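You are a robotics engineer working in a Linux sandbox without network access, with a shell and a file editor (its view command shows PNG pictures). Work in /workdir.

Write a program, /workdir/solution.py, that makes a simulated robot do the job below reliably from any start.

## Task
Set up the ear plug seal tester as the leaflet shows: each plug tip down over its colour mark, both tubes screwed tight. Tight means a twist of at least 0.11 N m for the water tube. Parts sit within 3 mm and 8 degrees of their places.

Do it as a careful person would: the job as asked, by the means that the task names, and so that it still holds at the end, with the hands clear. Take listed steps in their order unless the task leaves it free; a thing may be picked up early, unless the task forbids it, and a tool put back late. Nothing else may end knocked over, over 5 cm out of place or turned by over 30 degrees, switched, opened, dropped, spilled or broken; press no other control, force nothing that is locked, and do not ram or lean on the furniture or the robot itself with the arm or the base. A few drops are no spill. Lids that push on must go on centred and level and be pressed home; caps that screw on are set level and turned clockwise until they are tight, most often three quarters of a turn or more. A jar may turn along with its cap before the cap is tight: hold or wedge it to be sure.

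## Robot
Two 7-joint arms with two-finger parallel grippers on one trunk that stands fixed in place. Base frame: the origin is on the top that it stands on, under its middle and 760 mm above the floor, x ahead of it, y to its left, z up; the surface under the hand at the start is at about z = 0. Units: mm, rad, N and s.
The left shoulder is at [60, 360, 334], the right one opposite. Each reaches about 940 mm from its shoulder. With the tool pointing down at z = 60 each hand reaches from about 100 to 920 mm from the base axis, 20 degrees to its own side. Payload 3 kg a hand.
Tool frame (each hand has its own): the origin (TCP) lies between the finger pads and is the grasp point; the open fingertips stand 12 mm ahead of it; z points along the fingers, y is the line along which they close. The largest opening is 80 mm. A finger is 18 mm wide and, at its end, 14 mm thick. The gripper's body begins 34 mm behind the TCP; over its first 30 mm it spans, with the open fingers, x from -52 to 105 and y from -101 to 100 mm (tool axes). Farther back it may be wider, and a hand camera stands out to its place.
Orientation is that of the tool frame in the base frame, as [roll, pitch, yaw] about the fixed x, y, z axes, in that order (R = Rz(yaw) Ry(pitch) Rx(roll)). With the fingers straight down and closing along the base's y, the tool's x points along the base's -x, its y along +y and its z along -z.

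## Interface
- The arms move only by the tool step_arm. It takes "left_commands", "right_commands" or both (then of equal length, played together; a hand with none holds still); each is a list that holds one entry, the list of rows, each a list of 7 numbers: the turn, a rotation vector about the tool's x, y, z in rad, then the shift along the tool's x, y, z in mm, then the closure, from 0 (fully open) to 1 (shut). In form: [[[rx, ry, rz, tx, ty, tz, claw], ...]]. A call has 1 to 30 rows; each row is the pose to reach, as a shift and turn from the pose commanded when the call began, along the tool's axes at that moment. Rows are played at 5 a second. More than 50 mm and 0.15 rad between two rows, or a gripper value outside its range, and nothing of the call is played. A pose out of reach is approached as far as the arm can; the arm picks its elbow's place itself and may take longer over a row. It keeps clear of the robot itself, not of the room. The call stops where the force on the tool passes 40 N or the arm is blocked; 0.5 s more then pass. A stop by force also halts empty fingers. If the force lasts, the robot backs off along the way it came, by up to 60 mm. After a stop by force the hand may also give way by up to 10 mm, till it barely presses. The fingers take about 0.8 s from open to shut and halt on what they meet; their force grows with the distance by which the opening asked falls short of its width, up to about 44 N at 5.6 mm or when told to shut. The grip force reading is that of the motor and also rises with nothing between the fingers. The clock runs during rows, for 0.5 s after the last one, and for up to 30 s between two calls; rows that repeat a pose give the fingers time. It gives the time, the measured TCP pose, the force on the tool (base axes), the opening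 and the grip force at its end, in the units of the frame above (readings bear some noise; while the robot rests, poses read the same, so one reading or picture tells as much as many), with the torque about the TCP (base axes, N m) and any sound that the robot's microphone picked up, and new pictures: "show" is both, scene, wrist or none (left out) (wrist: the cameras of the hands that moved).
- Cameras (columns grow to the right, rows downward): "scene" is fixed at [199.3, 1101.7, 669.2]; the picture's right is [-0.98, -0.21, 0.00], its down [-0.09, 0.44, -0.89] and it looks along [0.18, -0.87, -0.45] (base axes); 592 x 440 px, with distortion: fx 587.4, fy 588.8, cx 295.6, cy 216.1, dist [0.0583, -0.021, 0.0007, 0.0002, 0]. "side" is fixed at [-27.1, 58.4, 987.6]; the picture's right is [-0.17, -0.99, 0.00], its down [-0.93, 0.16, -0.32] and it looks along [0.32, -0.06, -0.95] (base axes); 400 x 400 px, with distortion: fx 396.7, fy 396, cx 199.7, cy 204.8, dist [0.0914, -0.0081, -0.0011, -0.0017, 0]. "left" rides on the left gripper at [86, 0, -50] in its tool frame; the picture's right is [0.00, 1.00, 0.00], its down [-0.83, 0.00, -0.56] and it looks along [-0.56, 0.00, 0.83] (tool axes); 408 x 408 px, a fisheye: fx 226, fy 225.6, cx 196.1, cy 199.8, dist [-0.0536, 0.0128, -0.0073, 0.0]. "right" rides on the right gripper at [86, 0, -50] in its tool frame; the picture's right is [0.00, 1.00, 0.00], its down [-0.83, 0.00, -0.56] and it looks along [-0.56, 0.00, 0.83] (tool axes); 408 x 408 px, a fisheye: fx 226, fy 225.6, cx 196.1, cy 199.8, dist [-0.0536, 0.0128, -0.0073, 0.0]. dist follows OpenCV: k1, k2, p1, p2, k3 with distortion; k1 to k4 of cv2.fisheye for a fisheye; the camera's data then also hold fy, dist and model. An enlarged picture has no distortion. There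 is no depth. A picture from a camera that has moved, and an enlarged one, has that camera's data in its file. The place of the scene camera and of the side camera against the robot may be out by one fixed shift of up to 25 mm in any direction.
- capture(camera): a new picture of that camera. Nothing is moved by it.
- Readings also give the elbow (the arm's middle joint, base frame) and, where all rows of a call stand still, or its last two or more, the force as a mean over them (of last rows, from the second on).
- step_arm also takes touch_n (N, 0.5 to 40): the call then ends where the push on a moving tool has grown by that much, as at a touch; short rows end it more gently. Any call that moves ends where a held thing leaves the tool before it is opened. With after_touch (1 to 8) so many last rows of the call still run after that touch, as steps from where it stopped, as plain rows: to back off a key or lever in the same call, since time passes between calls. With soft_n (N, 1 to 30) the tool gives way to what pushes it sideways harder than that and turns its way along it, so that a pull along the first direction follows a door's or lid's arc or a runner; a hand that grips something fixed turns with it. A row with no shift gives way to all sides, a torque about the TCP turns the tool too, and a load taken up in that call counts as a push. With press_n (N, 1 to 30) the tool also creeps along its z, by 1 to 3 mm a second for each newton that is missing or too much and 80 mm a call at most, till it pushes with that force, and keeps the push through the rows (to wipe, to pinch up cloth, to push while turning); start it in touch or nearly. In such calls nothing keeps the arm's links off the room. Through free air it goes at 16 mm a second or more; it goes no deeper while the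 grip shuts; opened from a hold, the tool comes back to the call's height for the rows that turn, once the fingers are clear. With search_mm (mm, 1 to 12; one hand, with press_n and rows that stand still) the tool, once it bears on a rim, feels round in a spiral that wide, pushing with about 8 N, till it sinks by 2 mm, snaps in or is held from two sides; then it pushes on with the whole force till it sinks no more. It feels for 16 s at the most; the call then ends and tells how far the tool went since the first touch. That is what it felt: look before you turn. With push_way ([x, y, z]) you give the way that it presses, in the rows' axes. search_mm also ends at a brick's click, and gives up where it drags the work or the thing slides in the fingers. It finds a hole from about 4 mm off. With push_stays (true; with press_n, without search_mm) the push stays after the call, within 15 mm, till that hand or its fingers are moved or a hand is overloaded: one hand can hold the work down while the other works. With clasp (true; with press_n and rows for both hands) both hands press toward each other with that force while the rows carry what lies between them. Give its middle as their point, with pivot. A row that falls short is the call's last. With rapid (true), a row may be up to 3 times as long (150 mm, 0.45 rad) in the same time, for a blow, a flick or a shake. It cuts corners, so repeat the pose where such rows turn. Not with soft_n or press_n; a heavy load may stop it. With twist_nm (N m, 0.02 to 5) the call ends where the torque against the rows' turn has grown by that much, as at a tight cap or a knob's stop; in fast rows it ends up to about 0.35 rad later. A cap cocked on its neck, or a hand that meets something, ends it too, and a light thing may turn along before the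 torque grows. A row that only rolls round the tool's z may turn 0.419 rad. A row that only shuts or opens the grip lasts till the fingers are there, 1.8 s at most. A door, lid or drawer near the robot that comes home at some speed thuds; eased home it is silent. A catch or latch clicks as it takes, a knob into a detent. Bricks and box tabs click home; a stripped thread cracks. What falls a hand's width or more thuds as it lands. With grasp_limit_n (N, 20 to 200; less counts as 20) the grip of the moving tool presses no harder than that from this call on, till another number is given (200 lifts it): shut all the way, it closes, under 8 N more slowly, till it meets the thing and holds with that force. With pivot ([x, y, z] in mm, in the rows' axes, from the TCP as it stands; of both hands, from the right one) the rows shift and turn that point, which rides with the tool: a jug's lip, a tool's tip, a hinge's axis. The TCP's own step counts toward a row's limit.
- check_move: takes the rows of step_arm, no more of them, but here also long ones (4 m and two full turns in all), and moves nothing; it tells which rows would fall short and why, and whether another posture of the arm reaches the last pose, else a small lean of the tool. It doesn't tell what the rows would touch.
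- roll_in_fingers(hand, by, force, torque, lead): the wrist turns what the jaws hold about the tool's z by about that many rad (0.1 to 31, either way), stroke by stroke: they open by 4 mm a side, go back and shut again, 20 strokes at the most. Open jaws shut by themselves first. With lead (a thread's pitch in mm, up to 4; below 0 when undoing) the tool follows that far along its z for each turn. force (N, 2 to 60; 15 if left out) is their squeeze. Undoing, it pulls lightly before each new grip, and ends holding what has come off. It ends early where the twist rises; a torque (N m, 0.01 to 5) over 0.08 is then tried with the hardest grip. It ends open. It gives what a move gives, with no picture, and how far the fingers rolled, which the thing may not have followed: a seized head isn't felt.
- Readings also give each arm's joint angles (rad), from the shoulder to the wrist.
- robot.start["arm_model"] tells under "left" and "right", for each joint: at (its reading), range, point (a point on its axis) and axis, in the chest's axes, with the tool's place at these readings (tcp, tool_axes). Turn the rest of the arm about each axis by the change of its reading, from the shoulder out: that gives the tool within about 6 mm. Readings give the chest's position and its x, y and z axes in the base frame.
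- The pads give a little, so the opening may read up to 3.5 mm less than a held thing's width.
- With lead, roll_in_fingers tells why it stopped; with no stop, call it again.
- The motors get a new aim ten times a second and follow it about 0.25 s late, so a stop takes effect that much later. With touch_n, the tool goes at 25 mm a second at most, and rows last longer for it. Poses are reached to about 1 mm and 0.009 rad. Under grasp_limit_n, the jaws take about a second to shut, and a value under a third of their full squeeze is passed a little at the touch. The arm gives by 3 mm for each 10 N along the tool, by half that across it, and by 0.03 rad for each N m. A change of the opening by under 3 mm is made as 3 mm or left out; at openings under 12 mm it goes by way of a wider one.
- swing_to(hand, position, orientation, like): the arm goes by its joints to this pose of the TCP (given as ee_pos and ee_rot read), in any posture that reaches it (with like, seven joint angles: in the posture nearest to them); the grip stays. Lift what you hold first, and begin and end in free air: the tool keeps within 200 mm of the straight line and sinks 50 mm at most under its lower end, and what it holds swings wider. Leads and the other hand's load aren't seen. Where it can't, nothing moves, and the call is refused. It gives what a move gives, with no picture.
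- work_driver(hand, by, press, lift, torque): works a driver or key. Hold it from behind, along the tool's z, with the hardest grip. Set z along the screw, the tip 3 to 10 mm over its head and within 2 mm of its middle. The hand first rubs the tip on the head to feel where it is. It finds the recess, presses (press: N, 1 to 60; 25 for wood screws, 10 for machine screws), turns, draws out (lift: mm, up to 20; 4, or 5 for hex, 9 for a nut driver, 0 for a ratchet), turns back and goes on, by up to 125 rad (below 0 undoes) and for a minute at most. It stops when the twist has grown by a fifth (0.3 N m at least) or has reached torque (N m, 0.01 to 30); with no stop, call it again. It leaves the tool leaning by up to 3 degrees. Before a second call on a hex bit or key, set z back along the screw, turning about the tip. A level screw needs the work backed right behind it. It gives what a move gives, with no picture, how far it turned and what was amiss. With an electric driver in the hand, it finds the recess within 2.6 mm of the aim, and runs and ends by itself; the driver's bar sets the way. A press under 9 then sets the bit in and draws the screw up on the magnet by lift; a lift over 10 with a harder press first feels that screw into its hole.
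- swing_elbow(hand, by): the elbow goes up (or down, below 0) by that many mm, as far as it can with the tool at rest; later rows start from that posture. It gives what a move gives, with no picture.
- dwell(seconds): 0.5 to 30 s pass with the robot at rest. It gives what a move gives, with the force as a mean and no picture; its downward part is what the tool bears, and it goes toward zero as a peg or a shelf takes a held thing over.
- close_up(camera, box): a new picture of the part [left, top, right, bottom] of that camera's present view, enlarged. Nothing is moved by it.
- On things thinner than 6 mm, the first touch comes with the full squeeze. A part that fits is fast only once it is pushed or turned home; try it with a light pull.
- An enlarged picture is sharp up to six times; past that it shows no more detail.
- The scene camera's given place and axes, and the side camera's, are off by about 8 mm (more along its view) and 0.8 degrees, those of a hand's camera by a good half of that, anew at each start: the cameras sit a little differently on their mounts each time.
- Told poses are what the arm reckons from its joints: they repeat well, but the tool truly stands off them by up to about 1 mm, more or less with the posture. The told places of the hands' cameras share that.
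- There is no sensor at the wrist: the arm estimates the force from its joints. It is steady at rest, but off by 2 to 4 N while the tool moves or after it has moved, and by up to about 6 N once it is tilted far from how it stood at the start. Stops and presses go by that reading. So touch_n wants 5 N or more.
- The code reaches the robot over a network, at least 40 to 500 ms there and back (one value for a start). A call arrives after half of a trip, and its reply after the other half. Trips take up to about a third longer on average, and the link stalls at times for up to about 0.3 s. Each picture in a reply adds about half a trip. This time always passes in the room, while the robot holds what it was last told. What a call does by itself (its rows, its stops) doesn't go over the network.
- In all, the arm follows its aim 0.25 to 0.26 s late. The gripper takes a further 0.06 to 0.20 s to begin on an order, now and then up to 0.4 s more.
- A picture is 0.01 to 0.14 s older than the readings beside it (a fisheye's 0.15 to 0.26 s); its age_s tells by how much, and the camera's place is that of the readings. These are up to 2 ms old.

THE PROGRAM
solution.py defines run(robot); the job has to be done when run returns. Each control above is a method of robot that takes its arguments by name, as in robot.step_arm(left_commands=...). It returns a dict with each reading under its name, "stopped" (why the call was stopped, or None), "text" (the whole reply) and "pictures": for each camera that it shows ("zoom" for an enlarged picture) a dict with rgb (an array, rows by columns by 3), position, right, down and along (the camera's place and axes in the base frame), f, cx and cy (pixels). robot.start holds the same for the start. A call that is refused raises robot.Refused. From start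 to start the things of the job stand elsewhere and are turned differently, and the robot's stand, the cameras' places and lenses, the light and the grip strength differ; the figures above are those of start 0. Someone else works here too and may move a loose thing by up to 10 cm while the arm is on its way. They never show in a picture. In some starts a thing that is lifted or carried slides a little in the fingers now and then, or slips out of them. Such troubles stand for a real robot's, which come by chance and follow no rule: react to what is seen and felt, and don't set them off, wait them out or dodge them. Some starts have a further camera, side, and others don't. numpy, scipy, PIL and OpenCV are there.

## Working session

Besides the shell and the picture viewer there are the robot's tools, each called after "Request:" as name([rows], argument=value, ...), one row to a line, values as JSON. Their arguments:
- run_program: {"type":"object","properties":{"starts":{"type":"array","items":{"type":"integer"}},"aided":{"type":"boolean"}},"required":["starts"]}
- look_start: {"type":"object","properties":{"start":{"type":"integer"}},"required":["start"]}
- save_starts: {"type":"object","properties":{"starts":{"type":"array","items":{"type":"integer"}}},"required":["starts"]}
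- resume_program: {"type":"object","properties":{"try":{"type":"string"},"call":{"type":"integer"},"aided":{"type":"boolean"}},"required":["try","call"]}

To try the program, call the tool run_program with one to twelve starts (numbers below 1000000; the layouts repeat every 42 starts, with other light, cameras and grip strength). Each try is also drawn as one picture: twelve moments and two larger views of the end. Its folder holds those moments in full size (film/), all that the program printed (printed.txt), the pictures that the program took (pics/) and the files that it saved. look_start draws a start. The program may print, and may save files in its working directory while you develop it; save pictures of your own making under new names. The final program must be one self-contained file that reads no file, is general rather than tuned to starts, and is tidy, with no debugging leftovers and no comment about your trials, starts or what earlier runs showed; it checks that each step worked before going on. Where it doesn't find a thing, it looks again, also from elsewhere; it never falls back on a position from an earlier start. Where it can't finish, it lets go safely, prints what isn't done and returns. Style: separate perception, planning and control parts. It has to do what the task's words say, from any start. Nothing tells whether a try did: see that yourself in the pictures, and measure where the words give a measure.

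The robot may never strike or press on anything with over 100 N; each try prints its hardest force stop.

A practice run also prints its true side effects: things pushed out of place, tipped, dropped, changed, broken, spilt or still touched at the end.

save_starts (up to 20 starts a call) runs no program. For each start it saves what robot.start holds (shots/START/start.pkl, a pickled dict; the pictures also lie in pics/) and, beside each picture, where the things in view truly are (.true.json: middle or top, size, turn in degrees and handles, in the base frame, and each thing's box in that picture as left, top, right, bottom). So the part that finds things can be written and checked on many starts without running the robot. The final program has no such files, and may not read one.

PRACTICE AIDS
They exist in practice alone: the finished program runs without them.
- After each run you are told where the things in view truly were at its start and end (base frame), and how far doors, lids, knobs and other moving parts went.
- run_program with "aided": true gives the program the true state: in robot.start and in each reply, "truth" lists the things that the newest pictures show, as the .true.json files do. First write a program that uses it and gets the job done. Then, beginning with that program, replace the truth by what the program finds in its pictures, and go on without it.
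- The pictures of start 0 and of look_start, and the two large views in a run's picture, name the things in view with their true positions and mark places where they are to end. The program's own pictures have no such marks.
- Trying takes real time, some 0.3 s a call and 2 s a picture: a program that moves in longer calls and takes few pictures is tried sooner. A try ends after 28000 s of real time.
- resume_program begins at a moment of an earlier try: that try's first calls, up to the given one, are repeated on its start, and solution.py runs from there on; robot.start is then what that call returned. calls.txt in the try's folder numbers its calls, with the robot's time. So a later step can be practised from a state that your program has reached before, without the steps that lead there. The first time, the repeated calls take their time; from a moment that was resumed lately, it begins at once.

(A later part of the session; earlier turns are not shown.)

View /workdir/tmp/a.png

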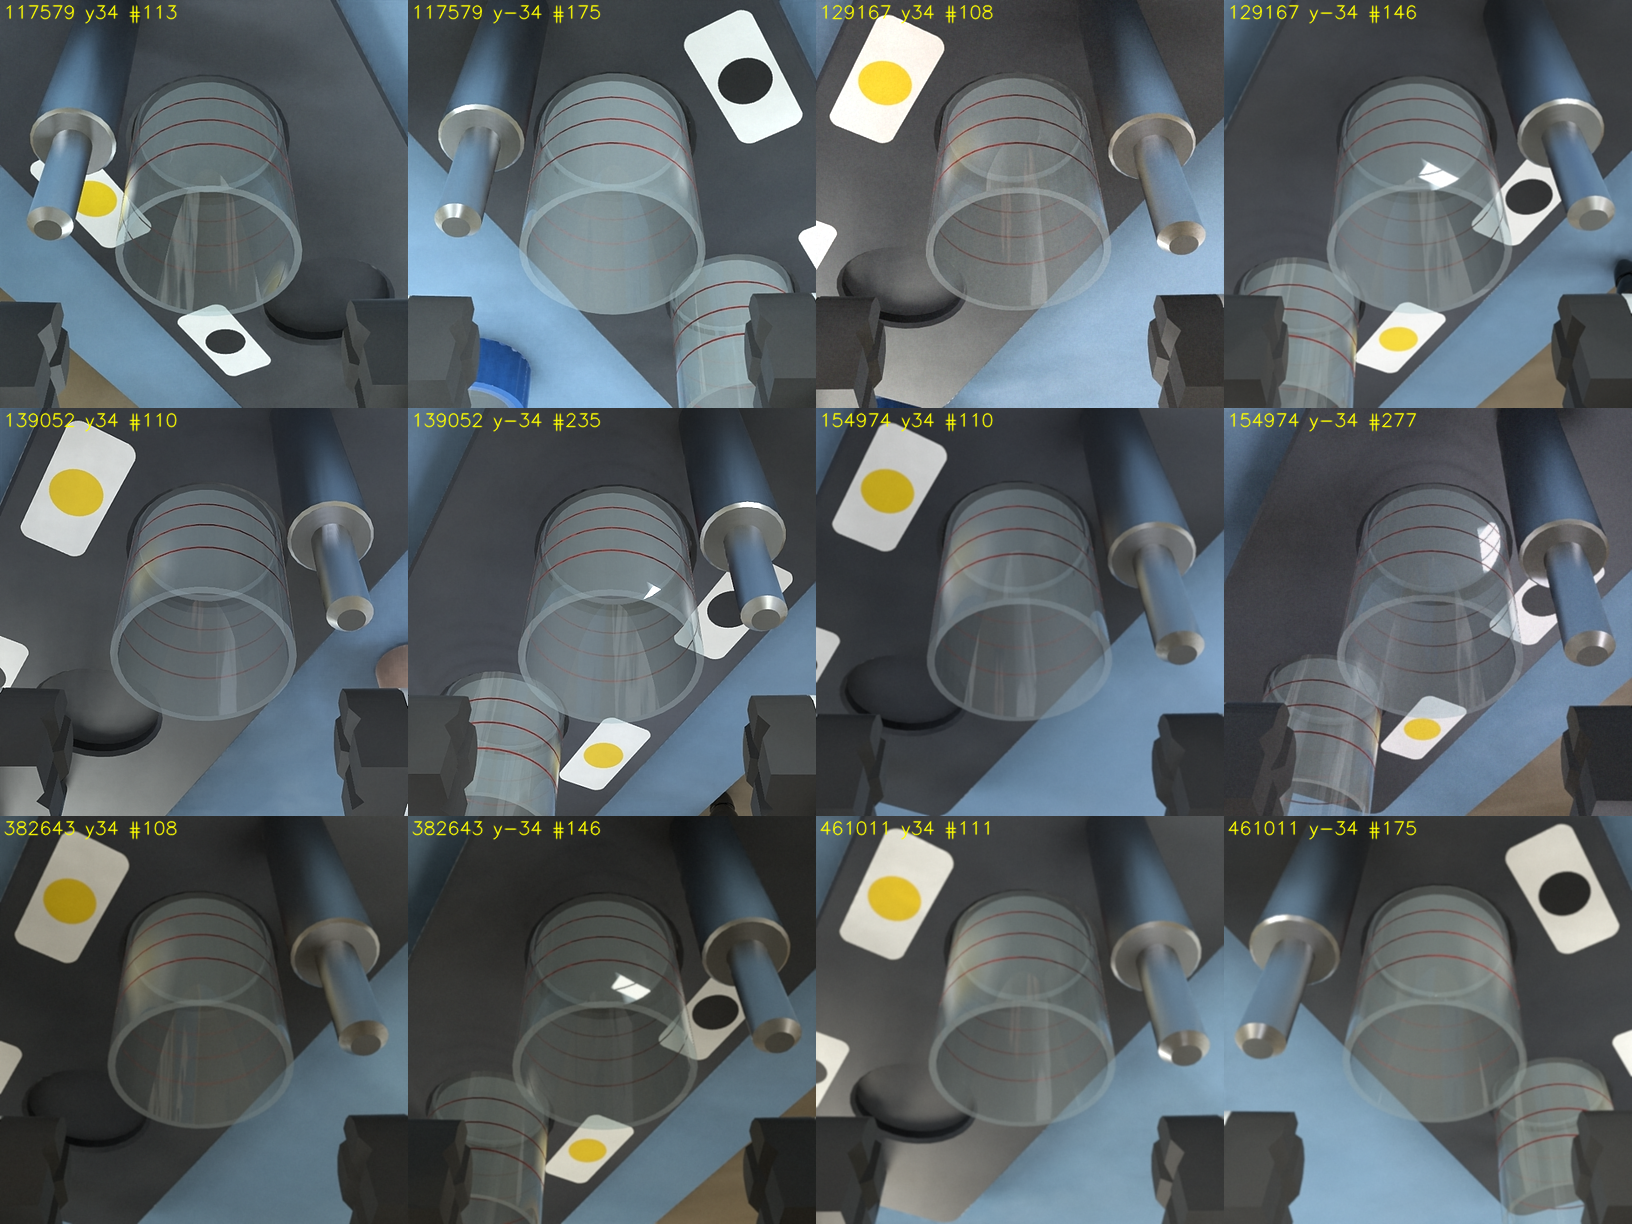

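View /workdir/tmp/c.png

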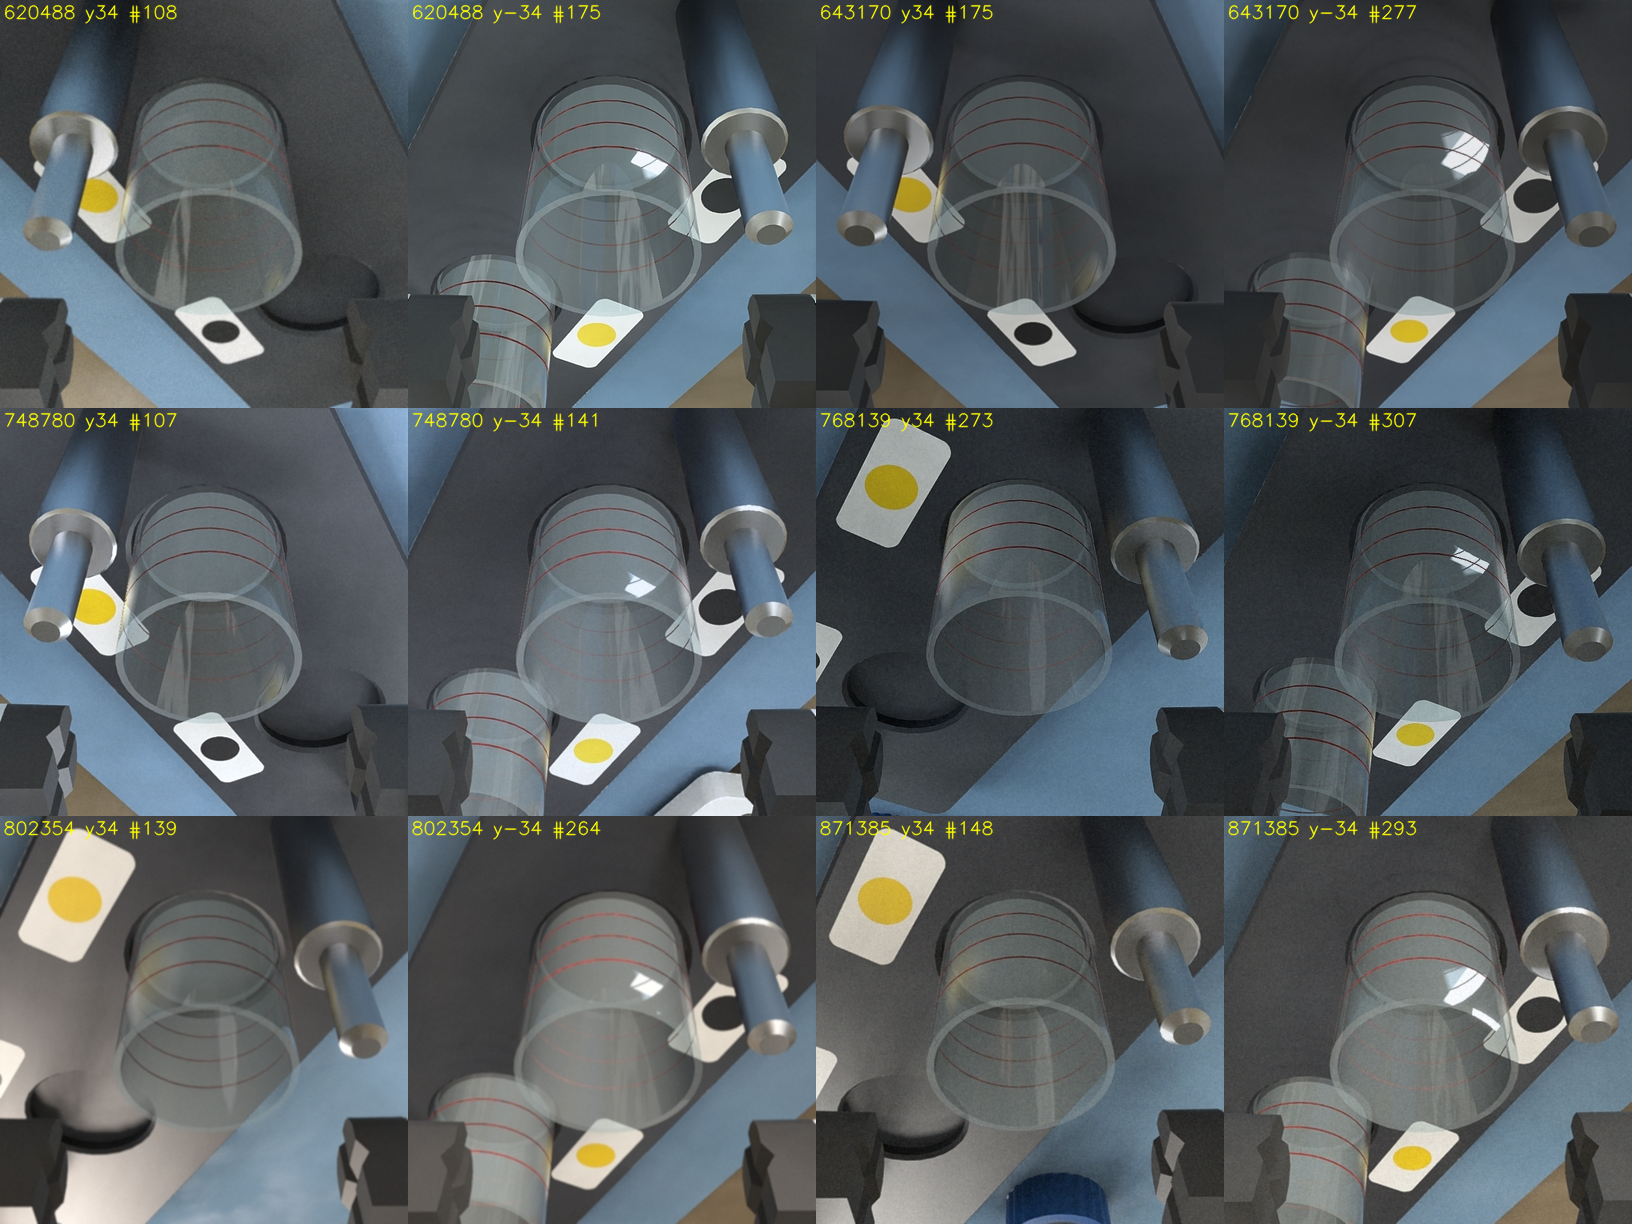

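Request:
run_program(starts=[175573,492044,737429,86008,564509,810056,841851,739156,349450,310027,796567,658391])

```text
start 175573: the program ran to its end; ended at 793 s after 419 calls; force stops 0; side effects: none; picture: runs/036_start175573/film.png
truly, at the start (base frame, mm): tester deck middle [331.0, 230.0, 27.0], turned -90.0 degrees; drip cup middle [268.0, 230.0, 29.0], turned 60.0 degrees; model ear canal middle [339.0, -47.0, 24.0], turned 84.0 degrees; test ear plug middle [232.0, -274.0, 24.0], turned 144.0 degrees; drip cup middle [191.0, 196.0, 29.0], turned -54.0 degrees; model ear canal middle [315.0, -240.0, 24.0], turned 47.0 degrees; test ear plug middle [156.0, -136.0, 24.0], turned -41.0 degrees; water tube middle [291.0, -169.0, 46.0], turned -45.0 degrees; water tube middle [287.0, -313.0, 46.0], turned -101.0 degrees; usb plug middle [490.0, -426.0, 47.0], turned -154.0 degrees; tester leaflet middle [508.0, 138.0, 133.0], turned -90.0 degrees; right key middle [502.0, -481.0, 58.0], slid to -0.0 (shut 0.0, open 1.0); laptop power plug middle [413.0, -468.0, 78.0], turned -154.0 degrees; esc key middle [490.0, -499.0, 64.0], slid to -0.0 (shut 0.0, open 1.0); enter key middle [471.0, -502.0, 71.0], slid to -0.0 (shut 0.0, open 1.0); slash key middle [452.0, -505.0, 78.0], slid to -0.0 (shut 0.0, open 1.0)
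truly, at the end (base frame, mm): tester deck middle [247.0, 0.0, 77.0], turned -91.0 degrees; drip cup middle [248.0, -34.0, 38.0], turned -1.0 degrees; model ear canal middle [247.0, 34.0, 82.0], turned 160.0 degrees; test ear plug middle [248.0, 33.0, 95.0], turned 156.0 degrees; drip cup middle [247.0, 34.0, 38.0], turned 66.0 degrees; model ear canal middle [247.0, -34.0, 82.0], turned 18.0 degrees; test ear plug middle [247.0, -35.0, 95.0], turned 63.0 degrees; water tube middle [247.0, 34.0, 114.0], turned -30.0 degrees; water tube middle [247.0, -34.0, 114.0], turned -57.0 degrees; camera swivel arm middle [256.0, -585.0, 383.0], turned to -0.0 degrees (shut -90.0, open 90.0); camera head middle [253.0, -595.0, 386.0], turned to -0.0 degrees (shut -45.0, open 45.0); pocket camera middle [250.0, -601.0, 334.0], turned -112.0 degrees; small camera plug middle [277.0, -612.0, 299.0], turned -112.0 degrees; mobile phone middle [203.0, -654.0, 324.0], turned -112.0 degrees; table tripod middle [251.0, -577.0, 182.0], turned -90.0 degrees
truly, parts that move: right key slides from 0 (shut) to 1 (open) mm: -0 at the start, -0 to -0 on the way, -0 at the end; esc key slides from 0 (shut) to 1 (open) mm: -0 at the start, -0 to -0 on the way, -0 at the end; enter key slides from 0 (shut) to 1 (open) mm: -0 at the start, -0 to -0 on the way, -0 at the end; slash key slides from 0 (shut) to 1 (open) mm: -0 at the start, -0 to -0 on the way, -0 at the end; down key slides from 0 (shut) to 1 (open) mm: -0 at the start, -0 to -0 on the way, -0 at the end; camera swivel arm turns from -90 (shut) to 90 (open) degrees: -0 at the start, -0 to -0 on the way, -0 at the end; camera head turns from -45 (shut) to 45 (open) degrees: -0 at the start, -0 to -0 on the way, -0 at the end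; right mouse button slides from 0 (shut) to 1 (open) mm: -0 at the start, -0 to -0 on the way, -0 at the end
The water tube bore twists of 0.27 and 0.22 N m.
The water tube bore twists of 0.41 and 0.32 N m.
The tester is set up.

start 492044: the program ran to its end; ended at 1033 s after 609 calls; force stops 0; side effects: none; picture: runs/036_start492044/film.png
truly, at the start (base frame, mm): tester deck middle [381.0, 230.0, 27.0], turned -90.0 degrees; drip cup middle [227.0, 276.0, 29.0], turned -113.0 degrees; model ear canal middle [422.0, -72.0, 24.0], turned -162.0 degrees; test ear plug middle [327.0, -344.0, 24.0], turned 117.0 degrees; drip cup middle [242.0, 340.0, 29.0], turned -94.0 degrees; model ear canal middle [281.0, -311.0, 24.0], turned -140.0 degrees; test ear plug middle [184.0, -290.0, 6.0], turned -106.0 degrees; water tube middle [395.0, 28.0, 46.0], turned -133.0 degrees; water tube middle [526.0, -247.0, 18.0], turned 91.0 degrees; tester leaflet middle [560.0, 135.0, 133.0], turned -90.0 degrees; usb plug middle [540.0, -426.0, 47.0], turned -154.0 degrees; right mouse button middle [448.0, -404.0, 25.0], slid to -0.0 (shut 0.0, open 1.0); ear plug case lid middle [653.0, -137.0, 28.0], turned to 26.0 degrees (shut 0.0, open 170.0); laptop power plug middle [463.0, -468.0, 78.0], turned -154.0 degrees; computer mouse middle [474.0, -401.0, 17.0], turned -141.0 degrees; mouse wheel middle [455.0, -416.0, 24.0], turned to -0.0 degrees (shut 0.0, open 360.0)
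truly, at the end (base frame, mm): tester deck middle [297.0, 0.0, 77.0], turned -91.0 degrees; drip cup middle [297.0, 34.0, 38.0], turned 68.0 degrees; model ear canal middle [297.0, 34.0, 82.0], turned -175.0 degrees; test ear plug middle [297.0, 33.0, 95.0], turned 147.0 degrees; drip cup middle [297.0, -34.0, 38.0], turned 161.0 degrees; model ear canal middle [297.0, -34.0, 82.0], turned -108.0 degrees; test ear plug middle [297.0, -34.0, 95.0], turned -120.0 degrees; water tube middle [297.0, 34.0, 114.0], turned 166.0 degrees; water tube middle [297.0, -34.0, 114.0], turned -16.0 degrees; camera swivel arm middle [306.0, -585.0, 383.0], turned to -0.0 degrees (shut -90.0, open 90.0); camera head middle [303.0, -596.0, 386.0], turned to -0.0 degrees (shut -45.0, open 45.0); pocket camera middle [300.0, -601.0, 334.0], turned -112.0 degrees; mobile phone middle [253.0, -655.0, 324.0], turned -112.0 degrees; table tripod middle [301.0, -578.0, 182.0], turned -90.0 degrees
truly, parts that move: right mouse button slides from 0 (shut) to 1 (open) mm: -0 at the start, -0 to -0 on the way, -0 at the end; ear plug case lid turns from 0 (shut) to 170 (open) degrees: 26 at the start, 26 to 26 on the way, 26 at the end; mouse wheel turns from 0 (shut) to 360 (open) degrees: -0 at the start, -0 to -0 on the way, -0 at the end; left mouse button slides from 0 (shut) to 1 (open) mm: -0 at the start, -0 to -0 on the way, -0 at the end; camera swivel arm turns from -90 (shut) to 90 (open) degrees: -0 at the start, -0 to -0 on the way, -0 at the end; laptop power button slides from 0 (shut) to 1 (open) mm: -0 at the start, -0 to -0 on the way, -0 at the end; right key slides from 0 (shut) to 1 (open) mm: -0 at the start, -0 to -0 on the way, -0 at the end; camera head turns from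 -45 (shut) to 45 (open) degrees: -0 at the start, -0 to -0 on the way, -0 at the end
The water tube bore twists of 0.57 and 0.47 N m.
The water tube bore twists of 0.68 and 0.68 N m.
The tester is set up.

start 737429: the program ran to its end; ended at 926 s after 649 calls; force stops 0; side effects: none; picture: runs/036_start737429/film.png
truly, at the start (base frame, mm): tester deck middle [365.0, 321.0, 23.0], turned 78.0 degrees; drip cup middle [270.0, 185.0, 29.0], turned -76.0 degrees; model ear canal middle [402.0, -82.0, 24.0], turned 71.0 degrees; test ear plug middle [219.0, 49.0, 24.0], turned 167.0 degrees; drip cup middle [164.0, 153.0, 18.0], turned -93.0 degrees; model ear canal middle [279.0, -291.0, 24.0], turned 20.0 degrees; test ear plug middle [443.0, -325.0, 24.0], turned 8.0 degrees; water tube middle [340.0, -188.0, 46.0], turned 169.0 degrees; water tube middle [136.0, -235.0, 19.0], turned -88.0 degrees; tester leaflet middle [560.0, 140.0, 133.0], turned -90.0 degrees; laptop power plug middle [463.0, -468.0, 78.0], turned -154.0 degrees; usb plug middle [540.0, -426.0, 47.0], turned -154.0 degrees; camera cable middle [414.0, -531.0, 132.0]; slash key middle [502.0, -505.0, 78.0], slid to -0.0 (shut 0.0, open 1.0); right mouse button middle [448.0, -404.0, 25.0], slid to -0.0 (shut 0.0, open 1.0); enter key middle [521.0, -502.0, 71.0], slid to -0.0 (shut 0.0, open 1.0)
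truly, at the end (base frame, mm): tester deck middle [297.0, 0.0, 77.0], turned 90.0 degrees; drip cup middle [297.0, 34.0, 38.0], turned 179.0 degrees; model ear canal middle [298.0, 34.0, 82.0], turned -4.0 degrees; test ear plug middle [298.0, 34.0, 95.0], turned -100.0 degrees; drip cup middle [297.0, -34.0, 38.0], turned 142.0 degrees; model ear canal middle [297.0, -34.0, 82.0], turned -7.0 degrees; test ear plug middle [297.0, -34.0, 95.0], turned 51.0 degrees; water tube middle [297.0, 34.0, 114.0], turned 153.0 degrees; water tube middle [297.0, -34.0, 114.0], turned -135.0 degrees; camera swivel arm middle [306.0, -585.0, 383.0], turned to -0.0 degrees (shut -90.0, open 90.0); camera head middle [303.0, -595.0, 386.0], turned to -0.0 degrees (shut -45.0, open 45.0); pocket camera middle [300.0, -601.0, 334.0], turned -112.0 degrees; mobile phone middle [253.0, -654.0, 324.0], turned -112.0 degrees; table tripod middle [301.0, -577.0, 182.0], turned -90.0 degrees
truly, parts that move: slash key slides from 0 (shut) to 1 (open) mm: -0 at the start, -0 to -0 on the way, -0 at the end; right mouse button slides from 0 (shut) to 1 (open) mm: -0 at the start, -0 to -0 on the way, -0 at the end; enter key slides from 0 (shut) to 1 (open) mm: -0 at the start, -0 to -0 on the way, -0 at the end; laptop power button slides from 0 (shut) to 1 (open) mm: -0 at the start, -0 to -0 on the way, -0 at the end; camera swivel arm turns from -90 (shut) to 90 (open) degrees: -0 at the start, -0 to -0 on the way, -0 at the end; camera head turns from -45 (shut) to 45 (open) degrees: -0 at the start, -0 to -0 on the way, -0 at the end; left mouse button slides from 0 (shut) to 1 (open) mm: -0 at the start, -0 to -0 on the way, -0 at the end; ear plug case lid turns from 0 (shut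) to 170 (open) degrees: 26 at the start, 26 to 26 on the way, 26 at the end
The water tube bore twists of 0.39 and 0.27 N m.
The water tube bore twists of 0.24 and 0.27 N m.
The tester is set up.

start 86008: the program ran to its end; ended at 1079 s after 618 calls; force stops 0; side effects: none; picture: runs/036_start86008/film.png
truly, at the start (base frame, mm): tester deck middle [315.0, 295.0, 27.0], turned 89.0 degrees; drip cup middle [246.0, 354.0, 29.0], turned -2.0 degrees; model ear canal middle [379.0, 54.0, 24.0], turned -70.0 degrees; test ear plug middle [225.0, -119.0, 24.0], turned -25.0 degrees; drip cup middle [160.0, 74.0, 29.0], turned 90.0 degrees; model ear canal middle [262.0, -311.0, 15.0], turned 39.0 degrees; test ear plug middle [222.0, -213.0, 24.0], turned -162.0 degrees; water tube middle [308.0, -101.0, 46.0], turned 155.0 degrees; water tube middle [303.0, -241.0, 46.0], turned 117.0 degrees; tester leaflet middle [510.0, 185.0, 133.0], turned -90.0 degrees; usb plug middle [490.0, -376.0, 47.0], turned -154.0 degrees; right key middle [502.0, -431.0, 58.0], slid to -0.0 (shut 0.0, open 1.0); esc key middle [490.0, -449.0, 64.0], slid to -0.0 (shut 0.0, open 1.0); down key middle [510.0, -448.0, 58.0], slid to -0.0 (shut 0.0, open 1.0); enter key middle [471.0, -452.0, 71.0], slid to -0.0 (shut 0.0, open 1.0); slash key middle [452.0, -455.0, 78.0], slid to -0.0 (shut 0.0, open 1.0)
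truly, at the end (base frame, mm): tester deck middle [247.0, 50.0, 77.0], turned 89.0 degrees; drip cup middle [247.0, 16.0, 38.0], turned -167.0 degrees; model ear canal middle [247.0, 83.0, 82.0], turned -11.0 degrees; test ear plug middle [247.0, 83.0, 95.0], turned -68.0 degrees; drip cup middle [248.0, 84.0, 38.0], turned 75.0 degrees; model ear canal middle [246.0, 16.0, 82.0], turned 68.0 degrees; test ear plug middle [246.0, 15.0, 95.0], turned -132.0 degrees; water tube middle [247.0, 84.0, 114.0], turned 110.0 degrees; water tube middle [247.0, 16.0, 114.0], turned 147.0 degrees; camera swivel arm middle [256.0, -535.0, 383.0], turned to -0.0 degrees (shut -90.0, open 90.0); camera head middle [253.0, -545.0, 386.0], turned to -0.0 degrees (shut -45.0, open 45.0); pocket camera middle [250.0, -551.0, 334.0], turned -112.0 degrees; small camera plug middle [277.0, -562.0, 299.0], turned -112.0 degrees; mobile phone middle [203.0, -604.0, 324.0], turned -112.0 degrees; table tripod middle [251.0, -527.0, 182.0], turned -90.0 degrees
truly, parts that move: right key slides from 0 (shut) to 1 (open) mm: -0 at the start, -0 to -0 on the way, -0 at the end; esc key slides from 0 (shut) to 1 (open) mm: -0 at the start, -0 to -0 on the way, -0 at the end; down key slides from 0 (shut) to 1 (open) mm: -0 at the start, -0 to -0 on the way, -0 at the end; enter key slides from 0 (shut) to 1 (open) mm: -0 at the start, -0 to -0 on the way, -0 at the end; slash key slides from 0 (shut) to 1 (open) mm: -0 at the start, -0 to -0 on the way, -0 at the end; ear plug case lid turns from 0 (shut) to 170 (open) degrees: 26 at the start, 26 to 26 on the way, 26 at the end; right mouse button slides from 0 (shut) to 1 (open) mm: -0 at the start, -0 to -0 on the way, -0 at the end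; mouse wheel turns from 0 (shut) to 360 (open) degrees: -0 at the start, -0 to -0 on the way, -0 at the end
The water tube bore twists of 0.79 and 0.71 N m.
The water tube bore twists of 0.18 and 0.49 N m.
The tester is set up.

start 564509: the program ran to its end; ended at 1738 s after 1232 calls; force stops 1, the hardest at 41 N; side effects: none; picture: runs/036_start564509/film.png
truly, at the start (base frame, mm): tester deck middle [368.0, 260.0, 27.0], turned 75.0 degrees; drip cup middle [190.0, 334.0, 25.0], turned 32.0 degrees; model ear canal middle [466.0, -124.0, 11.0], turned 91.0 degrees; test ear plug middle [210.0, -251.0, 24.0], turned 30.0 degrees; drip cup middle [243.0, 208.0, 29.0], turned 65.0 degrees; model ear canal middle [183.0, -128.0, 11.0], turned -103.0 degrees; test ear plug middle [311.0, -265.0, 24.0], turned -125.0 degrees; water tube middle [439.0, -208.0, 46.0], turned 180.0 degrees; water tube middle [282.0, -335.0, 46.0], turned -153.0 degrees; tester leaflet middle [560.0, 135.0, 133.0], turned -90.0 degrees; laptop power plug middle [463.0, -468.0, 78.0], turned -154.0 degrees; usb plug middle [540.0, -426.0, 47.0], turned -154.0 degrees; camera cable middle [414.0, -531.0, 132.0]; slash key middle [502.0, -505.0, 78.0], slid to -0.0 (shut 0.0, open 1.0); laptop power button middle [470.0, -524.0, 91.0], slid to -0.0 (shut 0.0, open 1.0); enter key middle [521.0, -502.0, 71.0], slid to -0.0 (shut 0.0, open 1.0)
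truly, at the end (base frame, mm): tester deck middle [298.0, 1.0, 77.0], turned 90.0 degrees; drip cup middle [297.0, -34.0, 38.0], turned 15.0 degrees; model ear canal middle [298.0, -33.0, 82.0], turned -23.0 degrees; test ear plug middle [209.0, -251.0, 24.0], turned 30.0 degrees; drip cup middle [297.0, 35.0, 38.0], turned -71.0 degrees; model ear canal middle [298.0, 35.0, 82.0], turned -22.0 degrees; test ear plug middle [311.0, -265.0, 24.0], turned -125.0 degrees; water tube middle [439.0, -208.0, 46.0], turned 180.0 degrees; water tube middle [282.0, -335.0, 46.0], turned -153.0 degrees; camera swivel arm middle [306.0, -585.0, 383.0], turned to -0.0 degrees (shut -90.0, open 90.0); camera head middle [303.0, -595.0, 386.0], turned to -0.0 degrees (shut -45.0, open 45.0); pocket camera middle [300.0, -601.0, 334.0], turned -112.0 degrees; mobile phone middle [253.0, -654.0, 324.0], turned -112.0 degrees; table tripod middle [301.0, -577.0, 182.0], turned -90.0 degrees
truly, parts that move: slash key slides from 0 (shut) to 1 (open) mm: -0 at the start, -0 to -0 on the way, -0 at the end; laptop power button slides from 0 (shut) to 1 (open) mm: -0 at the start, -0 to -0 on the way, -0 at the end; enter key slides from 0 (shut) to 1 (open) mm: -0 at the start, -0 to -0 on the way, -0 at the end; right mouse button slides from 0 (shut) to 1 (open) mm: -0 at the start, -0 to -0 on the way, -0 at the end; camera swivel arm turns from -90 (shut) to 90 (open) degrees: -0 at the start, -0 to -0 on the way, -0 at the end; ear plug case lid turns from 0 (shut) to 170 (open) degrees: 26 at the start, 26 to 26 on the way, 26 at the end; mouse wheel turns from 0 (shut) to 360 (open) degrees: -0 at the start, -0 to -0 on the way, -0 at the end; left mouse button slides from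 0 (shut) to 1 (open) mm: -0 at the start, -0 to -0 on the way, -0 at the end
Setback: the ear canal is no longer where it was.
Setback: the ear canal does not go into its place.
Setback: the ear canal is no longer where it was.
Setback: the tester is not where it was.
Setback: the tester is nowhere to be seen.
Setback: the tester is nowhere to be seen.
Setback: the tester is nowhere to be seen.
Setback: the tester is nowhere to be seen.
Setback: the tester is nowhere to be seen.
Setback: the tester is nowhere to be seen.
Setback: the tester is nowhere to be seen.
Setback: the tester is nowhere to be seen.
Setback: the tester is nowhere to be seen.
Setback: the tester is nowhere to be seen.
Setback: the tester is nowhere to be seen.
Setback: the tester is nowhere to be seen.
Setback: the tester is nowhere to be seen.
Not fitted: ear canal, yellow plug, black plug, water tube, water tube.

start 810056: the program ran to its end; ended at 3127 s after 2869 calls; force stops 1, the hardest at 42 N; side effects: none; picture: runs/036_start810056/film.png
truly, at the start (base frame, mm): tester deck middle [255.0, 331.0, 22.0], turned 162.0 degrees; drip cup middle [167.0, -4.0, 29.0], turned -175.0 degrees; model ear canal middle [340.0, -163.0, 24.0], turned 16.0 degrees; test ear plug middle [309.0, -255.0, 24.0], turned -70.0 degrees; drip cup middle [300.0, 235.0, 29.0], turned -45.0 degrees; model ear canal middle [131.0, -89.0, 11.0], turned 107.0 degrees; test ear plug middle [242.0, -226.0, 24.0], turned 88.0 degrees; water tube middle [451.0, -140.0, 37.0], turned -4.0 degrees; water tube middle [77.0, -245.0, 18.0], turned 82.0 degrees; tester leaflet middle [510.0, 135.0, 133.0], turned -90.0 degrees; sheet of notes middle [680.0, -398.0, 0.0], its own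 corners [[507.0, -365.0, 0.0], [691.0, -574.0, 0.0], [853.0, -431.0, 0.0], [668.0, -222.0, 1.0]], 100% lying open; ballpoint pen middle [640.0, -381.0, 5.0], turned 3.0 degrees; pen button middle [579.0, -385.0, 5.0], slid to -0.0 (shut 0.0, open 5.0); folded shot list middle [757.0, -464.0, 1.0], its own corners [[846.0, -457.0, 1.0], [846.0, -457.0, 1.0], [731.0, -550.0, 1.0], [731.0, -550.0, 1.0]], 53% lying open; usb plug middle [490.0, -426.0, 47.0], turned -154.0 degrees; right key middle [502.0, -481.0, 58.0], slid to -0.0 (shut 0.0, open 1.0)
truly, at the end (base frame, mm): tester deck middle [247.0, -1.0, 77.0], turned -90.0 degrees; drip cup middle [248.0, 34.0, 38.0], turned -131.0 degrees; model ear canal middle [247.0, 33.0, 82.0], turned 16.0 degrees; test ear plug middle [247.0, 33.0, 95.0], turned -35.0 degrees; drip cup middle [248.0, -34.0, 38.0], turned -60.0 degrees; model ear canal middle [247.0, -35.0, 82.0], turned 143.0 degrees; test ear plug middle [248.0, -35.0, 95.0], turned 135.0 degrees; water tube middle [247.0, 33.0, 114.0], turned -3.0 degrees; water tube middle [289.0, -165.0, 27.0], turned 42.0 degrees; camera swivel arm middle [256.0, -584.0, 383.0], turned to -0.9 degrees (shut -90.0, open 90.0); camera head middle [252.0, -594.0, 386.0], turned to -0.0 degrees (shut -45.0, open 45.0); pocket camera middle [249.0, -600.0, 334.0], turned -112.0 degrees; small camera plug middle [277.0, -612.0, 299.0], turned -112.0 degrees; mobile phone middle [201.0, -651.0, 324.0], turned -114.0 degrees; table tripod middle [251.0, -577.0, 182.0], turned -90.0 degrees
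truly, parts that move: pen button slides from 0 (shut) to 5 (open) mm: -0 at the start, -0 to -0 on the way, -0 at the end; right key slides from 0 (shut) to 1 (open) mm: -0 at the start, -0 to -0 on the way, -0 at the end; down key slides from 0 (shut) to 1 (open) mm: -0 at the start, -0 to -0 on the way, -0 at the end; ear plug case lid turns from 0 (shut) to 170 (open) degrees: 26 at the start, 26 to 26 on the way, 26 at the end; right mouse button slides from 0 (shut) to 1 (open) mm: -0 at the start, -0 to -0 on the way, -0 at the end; left mouse button slides from 0 (shut) to 1 (open) mm: -0 at the start, -0 to -0 on the way, -0 at the end; mouse wheel turns from 0 (shut) to 360 (open) degrees: -0 at the start, -0 to -0 on the way, -0 at the end; slash key slides from 0 (shut) to 1 (open) mm: -0 at the start, -0 to -0 on the way, -0 at the end
The water tube bore twists of 0.56 and 0.35 N m.
Setback: the water tube is no longer where it was.
Setback: the arm fell short.
Setback: the fingers missed the water tube.
Setback: the fingers missed the water tube.
Setback: the water tube is no longer where it was.
Setback: the fingers missed the water tube.
Setback: the water tube is no longer where it was.
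Setback: the water tube is no longer where it was.
Setback: the water tube is no longer where it was.
Setback: the arm fell short.
Setback: the hand touched something on its way.
Setback: the water tube is no longer where it was.
Setback: the hand touched something on its way.
Setback: the arm fell short.
Setback: the hand touched something on its way.
Not fitted: water tube, water tube.

start 841851: the program ran to its end; ended at 901 s after 477 calls; force stops 0; side effects: none; picture: runs/036_start841851/film.png
truly, at the start (base frame, mm): tester deck middle [358.0, 248.0, 27.0], turned 100.0 degrees; drip cup middle [257.0, 254.0, 29.0], turned -151.0 degrees; model ear canal middle [404.0, -186.0, 24.0], turned 57.0 degrees; test ear plug middle [227.0, 32.0, 24.0], turned -164.0 degrees; drip cup middle [228.0, 139.0, 29.0], turned 158.0 degrees; model ear canal middle [176.0, -294.0, 11.0], turned 92.0 degrees; test ear plug middle [321.0, -303.0, 24.0], turned -84.0 degrees; water tube middle [387.0, 52.0, 46.0], turned 94.0 degrees; water tube middle [439.0, -287.0, 46.0], turned -175.0 degrees; tester leaflet middle [560.0, 135.0, 133.0], turned -90.0 degrees; usb plug middle [540.0, -426.0, 47.0], turned -154.0 degrees; laptop power plug middle [463.0, -468.0, 78.0], turned -154.0 degrees; right key middle [552.0, -481.0, 58.0], slid to -0.0 (shut 0.0, open 1.0); slash key middle [502.0, -505.0, 78.0], slid to -0.0 (shut 0.0, open 1.0); enter key middle [521.0, -502.0, 71.0], slid to -0.0 (shut 0.0, open 1.0); esc key middle [540.0, -499.0, 64.0], slid to -0.0 (shut 0.0, open 1.0)
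truly, at the end (base frame, mm): tester deck middle [297.0, 0.0, 77.0], turned 89.0 degrees; drip cup middle [297.0, -34.0, 38.0], turned 89.0 degrees; model ear canal middle [298.0, 35.0, 82.0], turned 40.0 degrees; test ear plug middle [298.0, 35.0, 95.0], turned -135.0 degrees; drip cup middle [298.0, 35.0, 38.0], turned -37.0 degrees; model ear canal middle [297.0, -33.0, 82.0], turned 125.0 degrees; test ear plug middle [297.0, -33.0, 95.0], turned -116.0 degrees; water tube middle [296.0, -34.0, 114.0], turned 123.0 degrees; water tube middle [297.0, 34.0, 114.0], turned 139.0 degrees; camera swivel arm middle [306.0, -585.0, 383.0], turned to -0.0 degrees (shut -90.0, open 90.0); camera head middle [303.0, -595.0, 386.0], turned to -0.0 degrees (shut -45.0, open 45.0); pocket camera middle [300.0, -601.0, 334.0], turned -112.0 degrees; mobile phone middle [253.0, -654.0, 324.0], turned -112.0 degrees; table tripod middle [301.0, -577.0, 182.0], turned -90.0 degrees
truly, parts that move: right key slides from 0 (shut) to 1 (open) mm: -0 at the start, -0 to -0 on the way, -0 at the end; slash key slides from 0 (shut) to 1 (open) mm: -0 at the start, -0 to -0 on the way, -0 at the end; enter key slides from 0 (shut) to 1 (open) mm: -0 at the start, -0 to -0 on the way, -0 at the end; esc key slides from 0 (shut) to 1 (open) mm: -0 at the start, -0 to -0 on the way, -0 at the end; down key slides from 0 (shut) to 1 (open) mm: -0 at the start, -0 to -0 on the way, -0 at the end; laptop power button slides from 0 (shut) to 1 (open) mm: -0 at the start, -0 to -0 on the way, -0 at the end; ear plug case lid turns from 0 (shut) to 170 (open) degrees: 26 at the start, 26 to 26 on the way, 26 at the end; right mouse button slides from 0 (shut) to 1 (open) mm: -0 at the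 start, -0 to -0 on the way, -0 at the end
The water tube bore twists of 0.45 and 0.25 N m.
The water tube bore twists of 0.21 and 0.45 N m.
The tester is set up.

start 739156: the program ran to its end; ended at 991 s after 562 calls; force stops 0; side effects: none; picture: runs/036_start739156/film.png
truly, at the start (base frame, mm): tester deck middle [379.0, 317.0, 23.0], turned -77.0 degrees; drip cup middle [193.0, 168.0, 25.0], turned -102.0 degrees; model ear canal middle [436.0, -134.0, 24.0], turned 115.0 degrees; test ear plug middle [220.0, 71.0, 24.0], turned -156.0 degrees; drip cup middle [160.0, 248.0, 18.0], turned -86.0 degrees; model ear canal middle [322.0, -269.0, 24.0], turned -93.0 degrees; test ear plug middle [199.0, -97.0, 15.0], turned -115.0 degrees; water tube middle [411.0, -4.0, 46.0], turned 80.0 degrees; water tube middle [132.0, -160.0, 18.0], turned 76.0 degrees; tester leaflet middle [560.0, 135.0, 133.0], turned -90.0 degrees; ear plug case lid middle [653.0, -137.0, 28.0], turned to 26.0 degrees (shut 0.0, open 170.0); ear plug case middle [656.0, -136.0, 8.0], turned -73.0 degrees; usb plug middle [540.0, -426.0, 47.0], turned -154.0 degrees; right mouse button middle [448.0, -404.0, 25.0], slid to -0.0 (shut 0.0, open 1.0); three-flange ear plug middle [709.0, -181.0, 6.0], turned 68.0 degrees; laptop power plug middle [463.0, -468.0, 78.0], turned -154.0 degrees
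truly, at the end (base frame, mm): tester deck middle [297.0, 0.0, 77.0], turned -91.0 degrees; drip cup middle [297.0, 35.0, 38.0], turned 165.0 degrees; model ear canal middle [298.0, 34.0, 82.0], turned 83.0 degrees; test ear plug middle [298.0, 34.0, 95.0], turned 121.0 degrees; drip cup middle [297.0, -34.0, 38.0], turned -95.0 degrees; model ear canal middle [297.0, -34.0, 82.0], turned -66.0 degrees; test ear plug middle [297.0, -34.0, 95.0], turned -138.0 degrees; water tube middle [297.0, 34.0, 114.0], turned 79.0 degrees; water tube middle [297.0, -34.0, 114.0], turned -166.0 degrees; camera swivel arm middle [306.0, -585.0, 383.0], turned to -0.0 degrees (shut -90.0, open 90.0); camera head middle [303.0, -595.0, 386.0], turned to -0.0 degrees (shut -45.0, open 45.0); pocket camera middle [300.0, -601.0, 334.0], turned -112.0 degrees; camera record button middle [317.0, -600.0, 316.0], slid to -0.0 (shut 0.0, open 1.0); mobile phone middle [253.0, -654.0, 324.0], turned -112.0 degrees; table tripod middle [301.0, -577.0, 182.0], turned -90.0 degrees
truly, parts that move: ear plug case lid turns from 0 (shut) to 170 (open) degrees: 26 at the start, 26 to 26 on the way, 26 at the end; right mouse button slides from 0 (shut) to 1 (open) mm: -0 at the start, -0 to -0 on the way, -0 at the end; camera record button slides from 0 (shut) to 1 (open) mm: -0 at the start, -0 to -0 on the way, -0 at the end; mouse wheel turns from 0 (shut) to 360 (open) degrees: -0 at the start, -0 to -0 on the way, -0 at the end; left mouse button slides from 0 (shut) to 1 (open) mm: -0 at the start, -0 to -0 on the way, -0 at the end; camera swivel arm turns from -90 (shut) to 90 (open) degrees: -0 at the start, -0 to -0 on the way, -0 at the end; camera head turns from -45 (shut)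 to 45 (open) degrees: -0 at the start, -0 to -0 on the way, -0 at the end
The water tube bore twists of 0.39 and 0.43 N m.
The water tube bore twists of 0.30 and 0.25 N m.
The tester is set up.

start 349450: the program ran to its end; ended at 835 s after 476 calls; force stops 0; side effects: none; picture: runs/036_start349450/film.png
truly, at the start (base frame, mm): tester deck middle [297.0, 349.0, 19.0], turned -178.0 degrees; drip cup middle [187.0, 126.0, 24.0], turned 83.0 degrees; model ear canal middle [393.0, -13.0, 24.0], turned 93.0 degrees; test ear plug middle [423.0, -258.0, 24.0], turned -105.0 degrees; drip cup middle [349.0, 261.0, 29.0], turned -102.0 degrees; model ear canal middle [180.0, -31.0, 11.0], turned 89.0 degrees; test ear plug middle [219.0, -219.0, 24.0], turned 77.0 degrees; water tube middle [409.0, -152.0, 46.0], turned -23.0 degrees; water tube middle [271.0, -340.0, 46.0], turned 123.0 degrees; tester leaflet middle [560.0, 135.0, 133.0], turned -90.0 degrees; ear plug case lid middle [653.0, -137.0, 28.0], turned to 26.0 degrees (shut 0.0, open 170.0); ear plug case middle [656.0, -136.0, 8.0], turned -73.0 degrees; three-flange ear plug middle [709.0, -181.0, 6.0], turned 68.0 degrees; usb plug middle [540.0, -426.0, 47.0], turned -154.0 degrees; three-flange ear plug middle [687.0, -71.0, 6.0], turned -67.0 degrees; ballpoint pen middle [690.0, -381.0, 5.0], turned 3.0 degrees
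truly, at the end (base frame, mm): tester deck middle [297.0, 0.0, 77.0], turned 89.0 degrees; drip cup middle [298.0, -34.0, 38.0], turned -128.0 degrees; model ear canal middle [297.0, 34.0, 82.0], turned 16.0 degrees; test ear plug middle [297.0, 35.0, 95.0], turned -76.0 degrees; drip cup middle [297.0, 35.0, 38.0], turned 123.0 degrees; model ear canal middle [297.0, -34.0, 82.0], turned 127.0 degrees; test ear plug middle [297.0, -33.0, 95.0], turned 122.0 degrees; water tube middle [297.0, -34.0, 114.0], turned 6.0 degrees; water tube middle [297.0, 34.0, 114.0], turned 106.0 degrees; camera swivel arm middle [306.0, -585.0, 383.0], turned to -0.0 degrees (shut -90.0, open 90.0); camera head middle [303.0, -595.0, 386.0], turned to -0.0 degrees (shut -45.0, open 45.0); pocket camera middle [300.0, -601.0, 334.0], turned -112.0 degrees; camera record button middle [317.0, -600.0, 316.0], slid to -0.0 (shut 0.0, open 1.0); camera power button middle [312.0, -613.0, 316.0], slid to -0.0 (shut 0.0, open 1.0); small camera plug middle [327.0, -612.0, 299.0], turned -112.0 degrees; mobile phone middle [253.0, -654.0, 324.0], turned -112.0 degrees
truly, parts that move: ear plug case lid turns from 0 (shut) to 170 (open) degrees: 26 at the start, 26 to 26 on the way, 26 at the end; camera swivel arm turns from -90 (shut) to 90 (open) degrees: -0 at the start, -0 to -0 on the way, -0 at the end; camera head turns from -45 (shut) to 45 (open) degrees: -0 at the start, -0 to -0 on the way, -0 at the end; camera record button slides from 0 (shut) to 1 (open) mm: -0 at the start, -0 to -0 on the way, -0 at the end; camera power button slides from 0 (shut) to 1 (open) mm: -0 at the start, -0 to -0 on the way, -0 at the end; right mouse button slides from 0 (shut) to 1 (open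) mm: -0 at the start, -0 to -0 on the way, -0 at the end; mouse wheel turns from 0 (shut) to 360 (open) degrees: -0 at the start, -0 to -0 on the way, -0 at the end; left mouse button slides from 0 (shut) to 1 (open) mm: -0 at the start, -0 to -0 on the way, -0 at the end
The water tube bore twists of 0.47 and 0.39 N m.
The water tube bore twists of 0.67 and 0.50 N m.
The tester is set up.

start 310027: the program ran to its end; ended at 1167 s after 711 calls; force stops 0; side effects: none; picture: runs/036_start310027/film.png
truly, at the start (base frame, mm): tester deck middle [344.0, 244.0, 19.0], turned 157.0 degrees; drip cup middle [241.0, 347.0, 29.0], turned 141.0 degrees; model ear canal middle [411.0, -106.0, 24.0], turned -64.0 degrees; test ear plug middle [375.0, -316.0, 24.0], turned 145.0 degrees; drip cup middle [193.0, 191.0, 25.0], turned 123.0 degrees; model ear canal middle [290.0, -227.0, 24.0], turned -94.0 degrees; test ear plug middle [189.0, -118.0, 6.0], turned 60.0 degrees; water tube middle [351.0, -138.0, 46.0], turned 169.0 degrees; water tube middle [318.0, -424.0, 18.0], turned -1.0 degrees; tester leaflet middle [560.0, 135.0, 133.0], turned -90.0 degrees; usb plug middle [540.0, -426.0, 47.0], turned -154.0 degrees; right key middle [552.0, -481.0, 58.0], slid to -0.0 (shut 0.0, open 1.0); laptop power plug middle [463.0, -468.0, 78.0], turned -154.0 degrees; esc key middle [540.0, -499.0, 64.0], slid to -0.0 (shut 0.0, open 1.0); down key middle [560.0, -498.0, 58.0], slid to -0.0 (shut 0.0, open 1.0); enter key middle [521.0, -502.0, 71.0], slid to -0.0 (shut 0.0, open 1.0)
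truly, at the end (base frame, mm): tester deck middle [297.0, 1.0, 77.0], turned 89.0 degrees; drip cup middle [297.0, 34.0, 38.0], turned -159.0 degrees; model ear canal middle [298.0, 34.0, 82.0], turned -4.0 degrees; test ear plug middle [298.0, 34.0, 95.0], turned 126.0 degrees; drip cup middle [297.0, -33.0, 38.0], turned 110.0 degrees; model ear canal middle [297.0, -33.0, 82.0], turned -141.0 degrees; test ear plug middle [297.0, -33.0, 95.0], turned -12.0 degrees; water tube middle [297.0, 35.0, 114.0], turned 153.0 degrees; water tube middle [297.0, -33.0, 114.0], turned 14.0 degrees; camera swivel arm middle [306.0, -585.0, 383.0], turned to -0.0 degrees (shut -90.0, open 90.0); camera head middle [303.0, -595.0, 386.0], turned to -0.0 degrees (shut -45.0, open 45.0); pocket camera middle [300.0, -601.0, 334.0], turned -112.0 degrees; small camera plug middle [327.0, -612.0, 299.0], turned -112.0 degrees; mobile phone middle [253.0, -654.0, 324.0], turned -112.0 degrees; table tripod middle [301.0, -577.0, 182.0], turned -90.0 degrees
truly, parts that move: right key slides from 0 (shut) to 1 (open) mm: -0 at the start, -0 to -0 on the way, -0 at the end; esc key slides from 0 (shut) to 1 (open) mm: -0 at the start, -0 to -0 on the way, -0 at the end; down key slides from 0 (shut) to 1 (open) mm: -0 at the start, -0 to -0 on the way, -0 at the end; enter key slides from 0 (shut) to 1 (open) mm: -0 at the start, -0 to -0 on the way, -0 at the end; slash key slides from 0 (shut) to 1 (open) mm: -0 at the start, -0 to -0 on the way, -0 at the end; camera swivel arm turns from -90 (shut) to 90 (open) degrees: -0 at the start, -0 to -0 on the way, -0 at the end; camera head turns from -45 (shut) to 45 (open) degrees: -0 at the start, -0 to -0 on the way, -0 at the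 end; right mouse button slides from 0 (shut) to 1 (open) mm: -0 at the start, -0 to -0 on the way, -0 at the end
Setback: the arm fell short.
The water tube bore twists of 0.51 and 0.45 N m.
The water tube bore twists of 0.18 and 0.20 N m.
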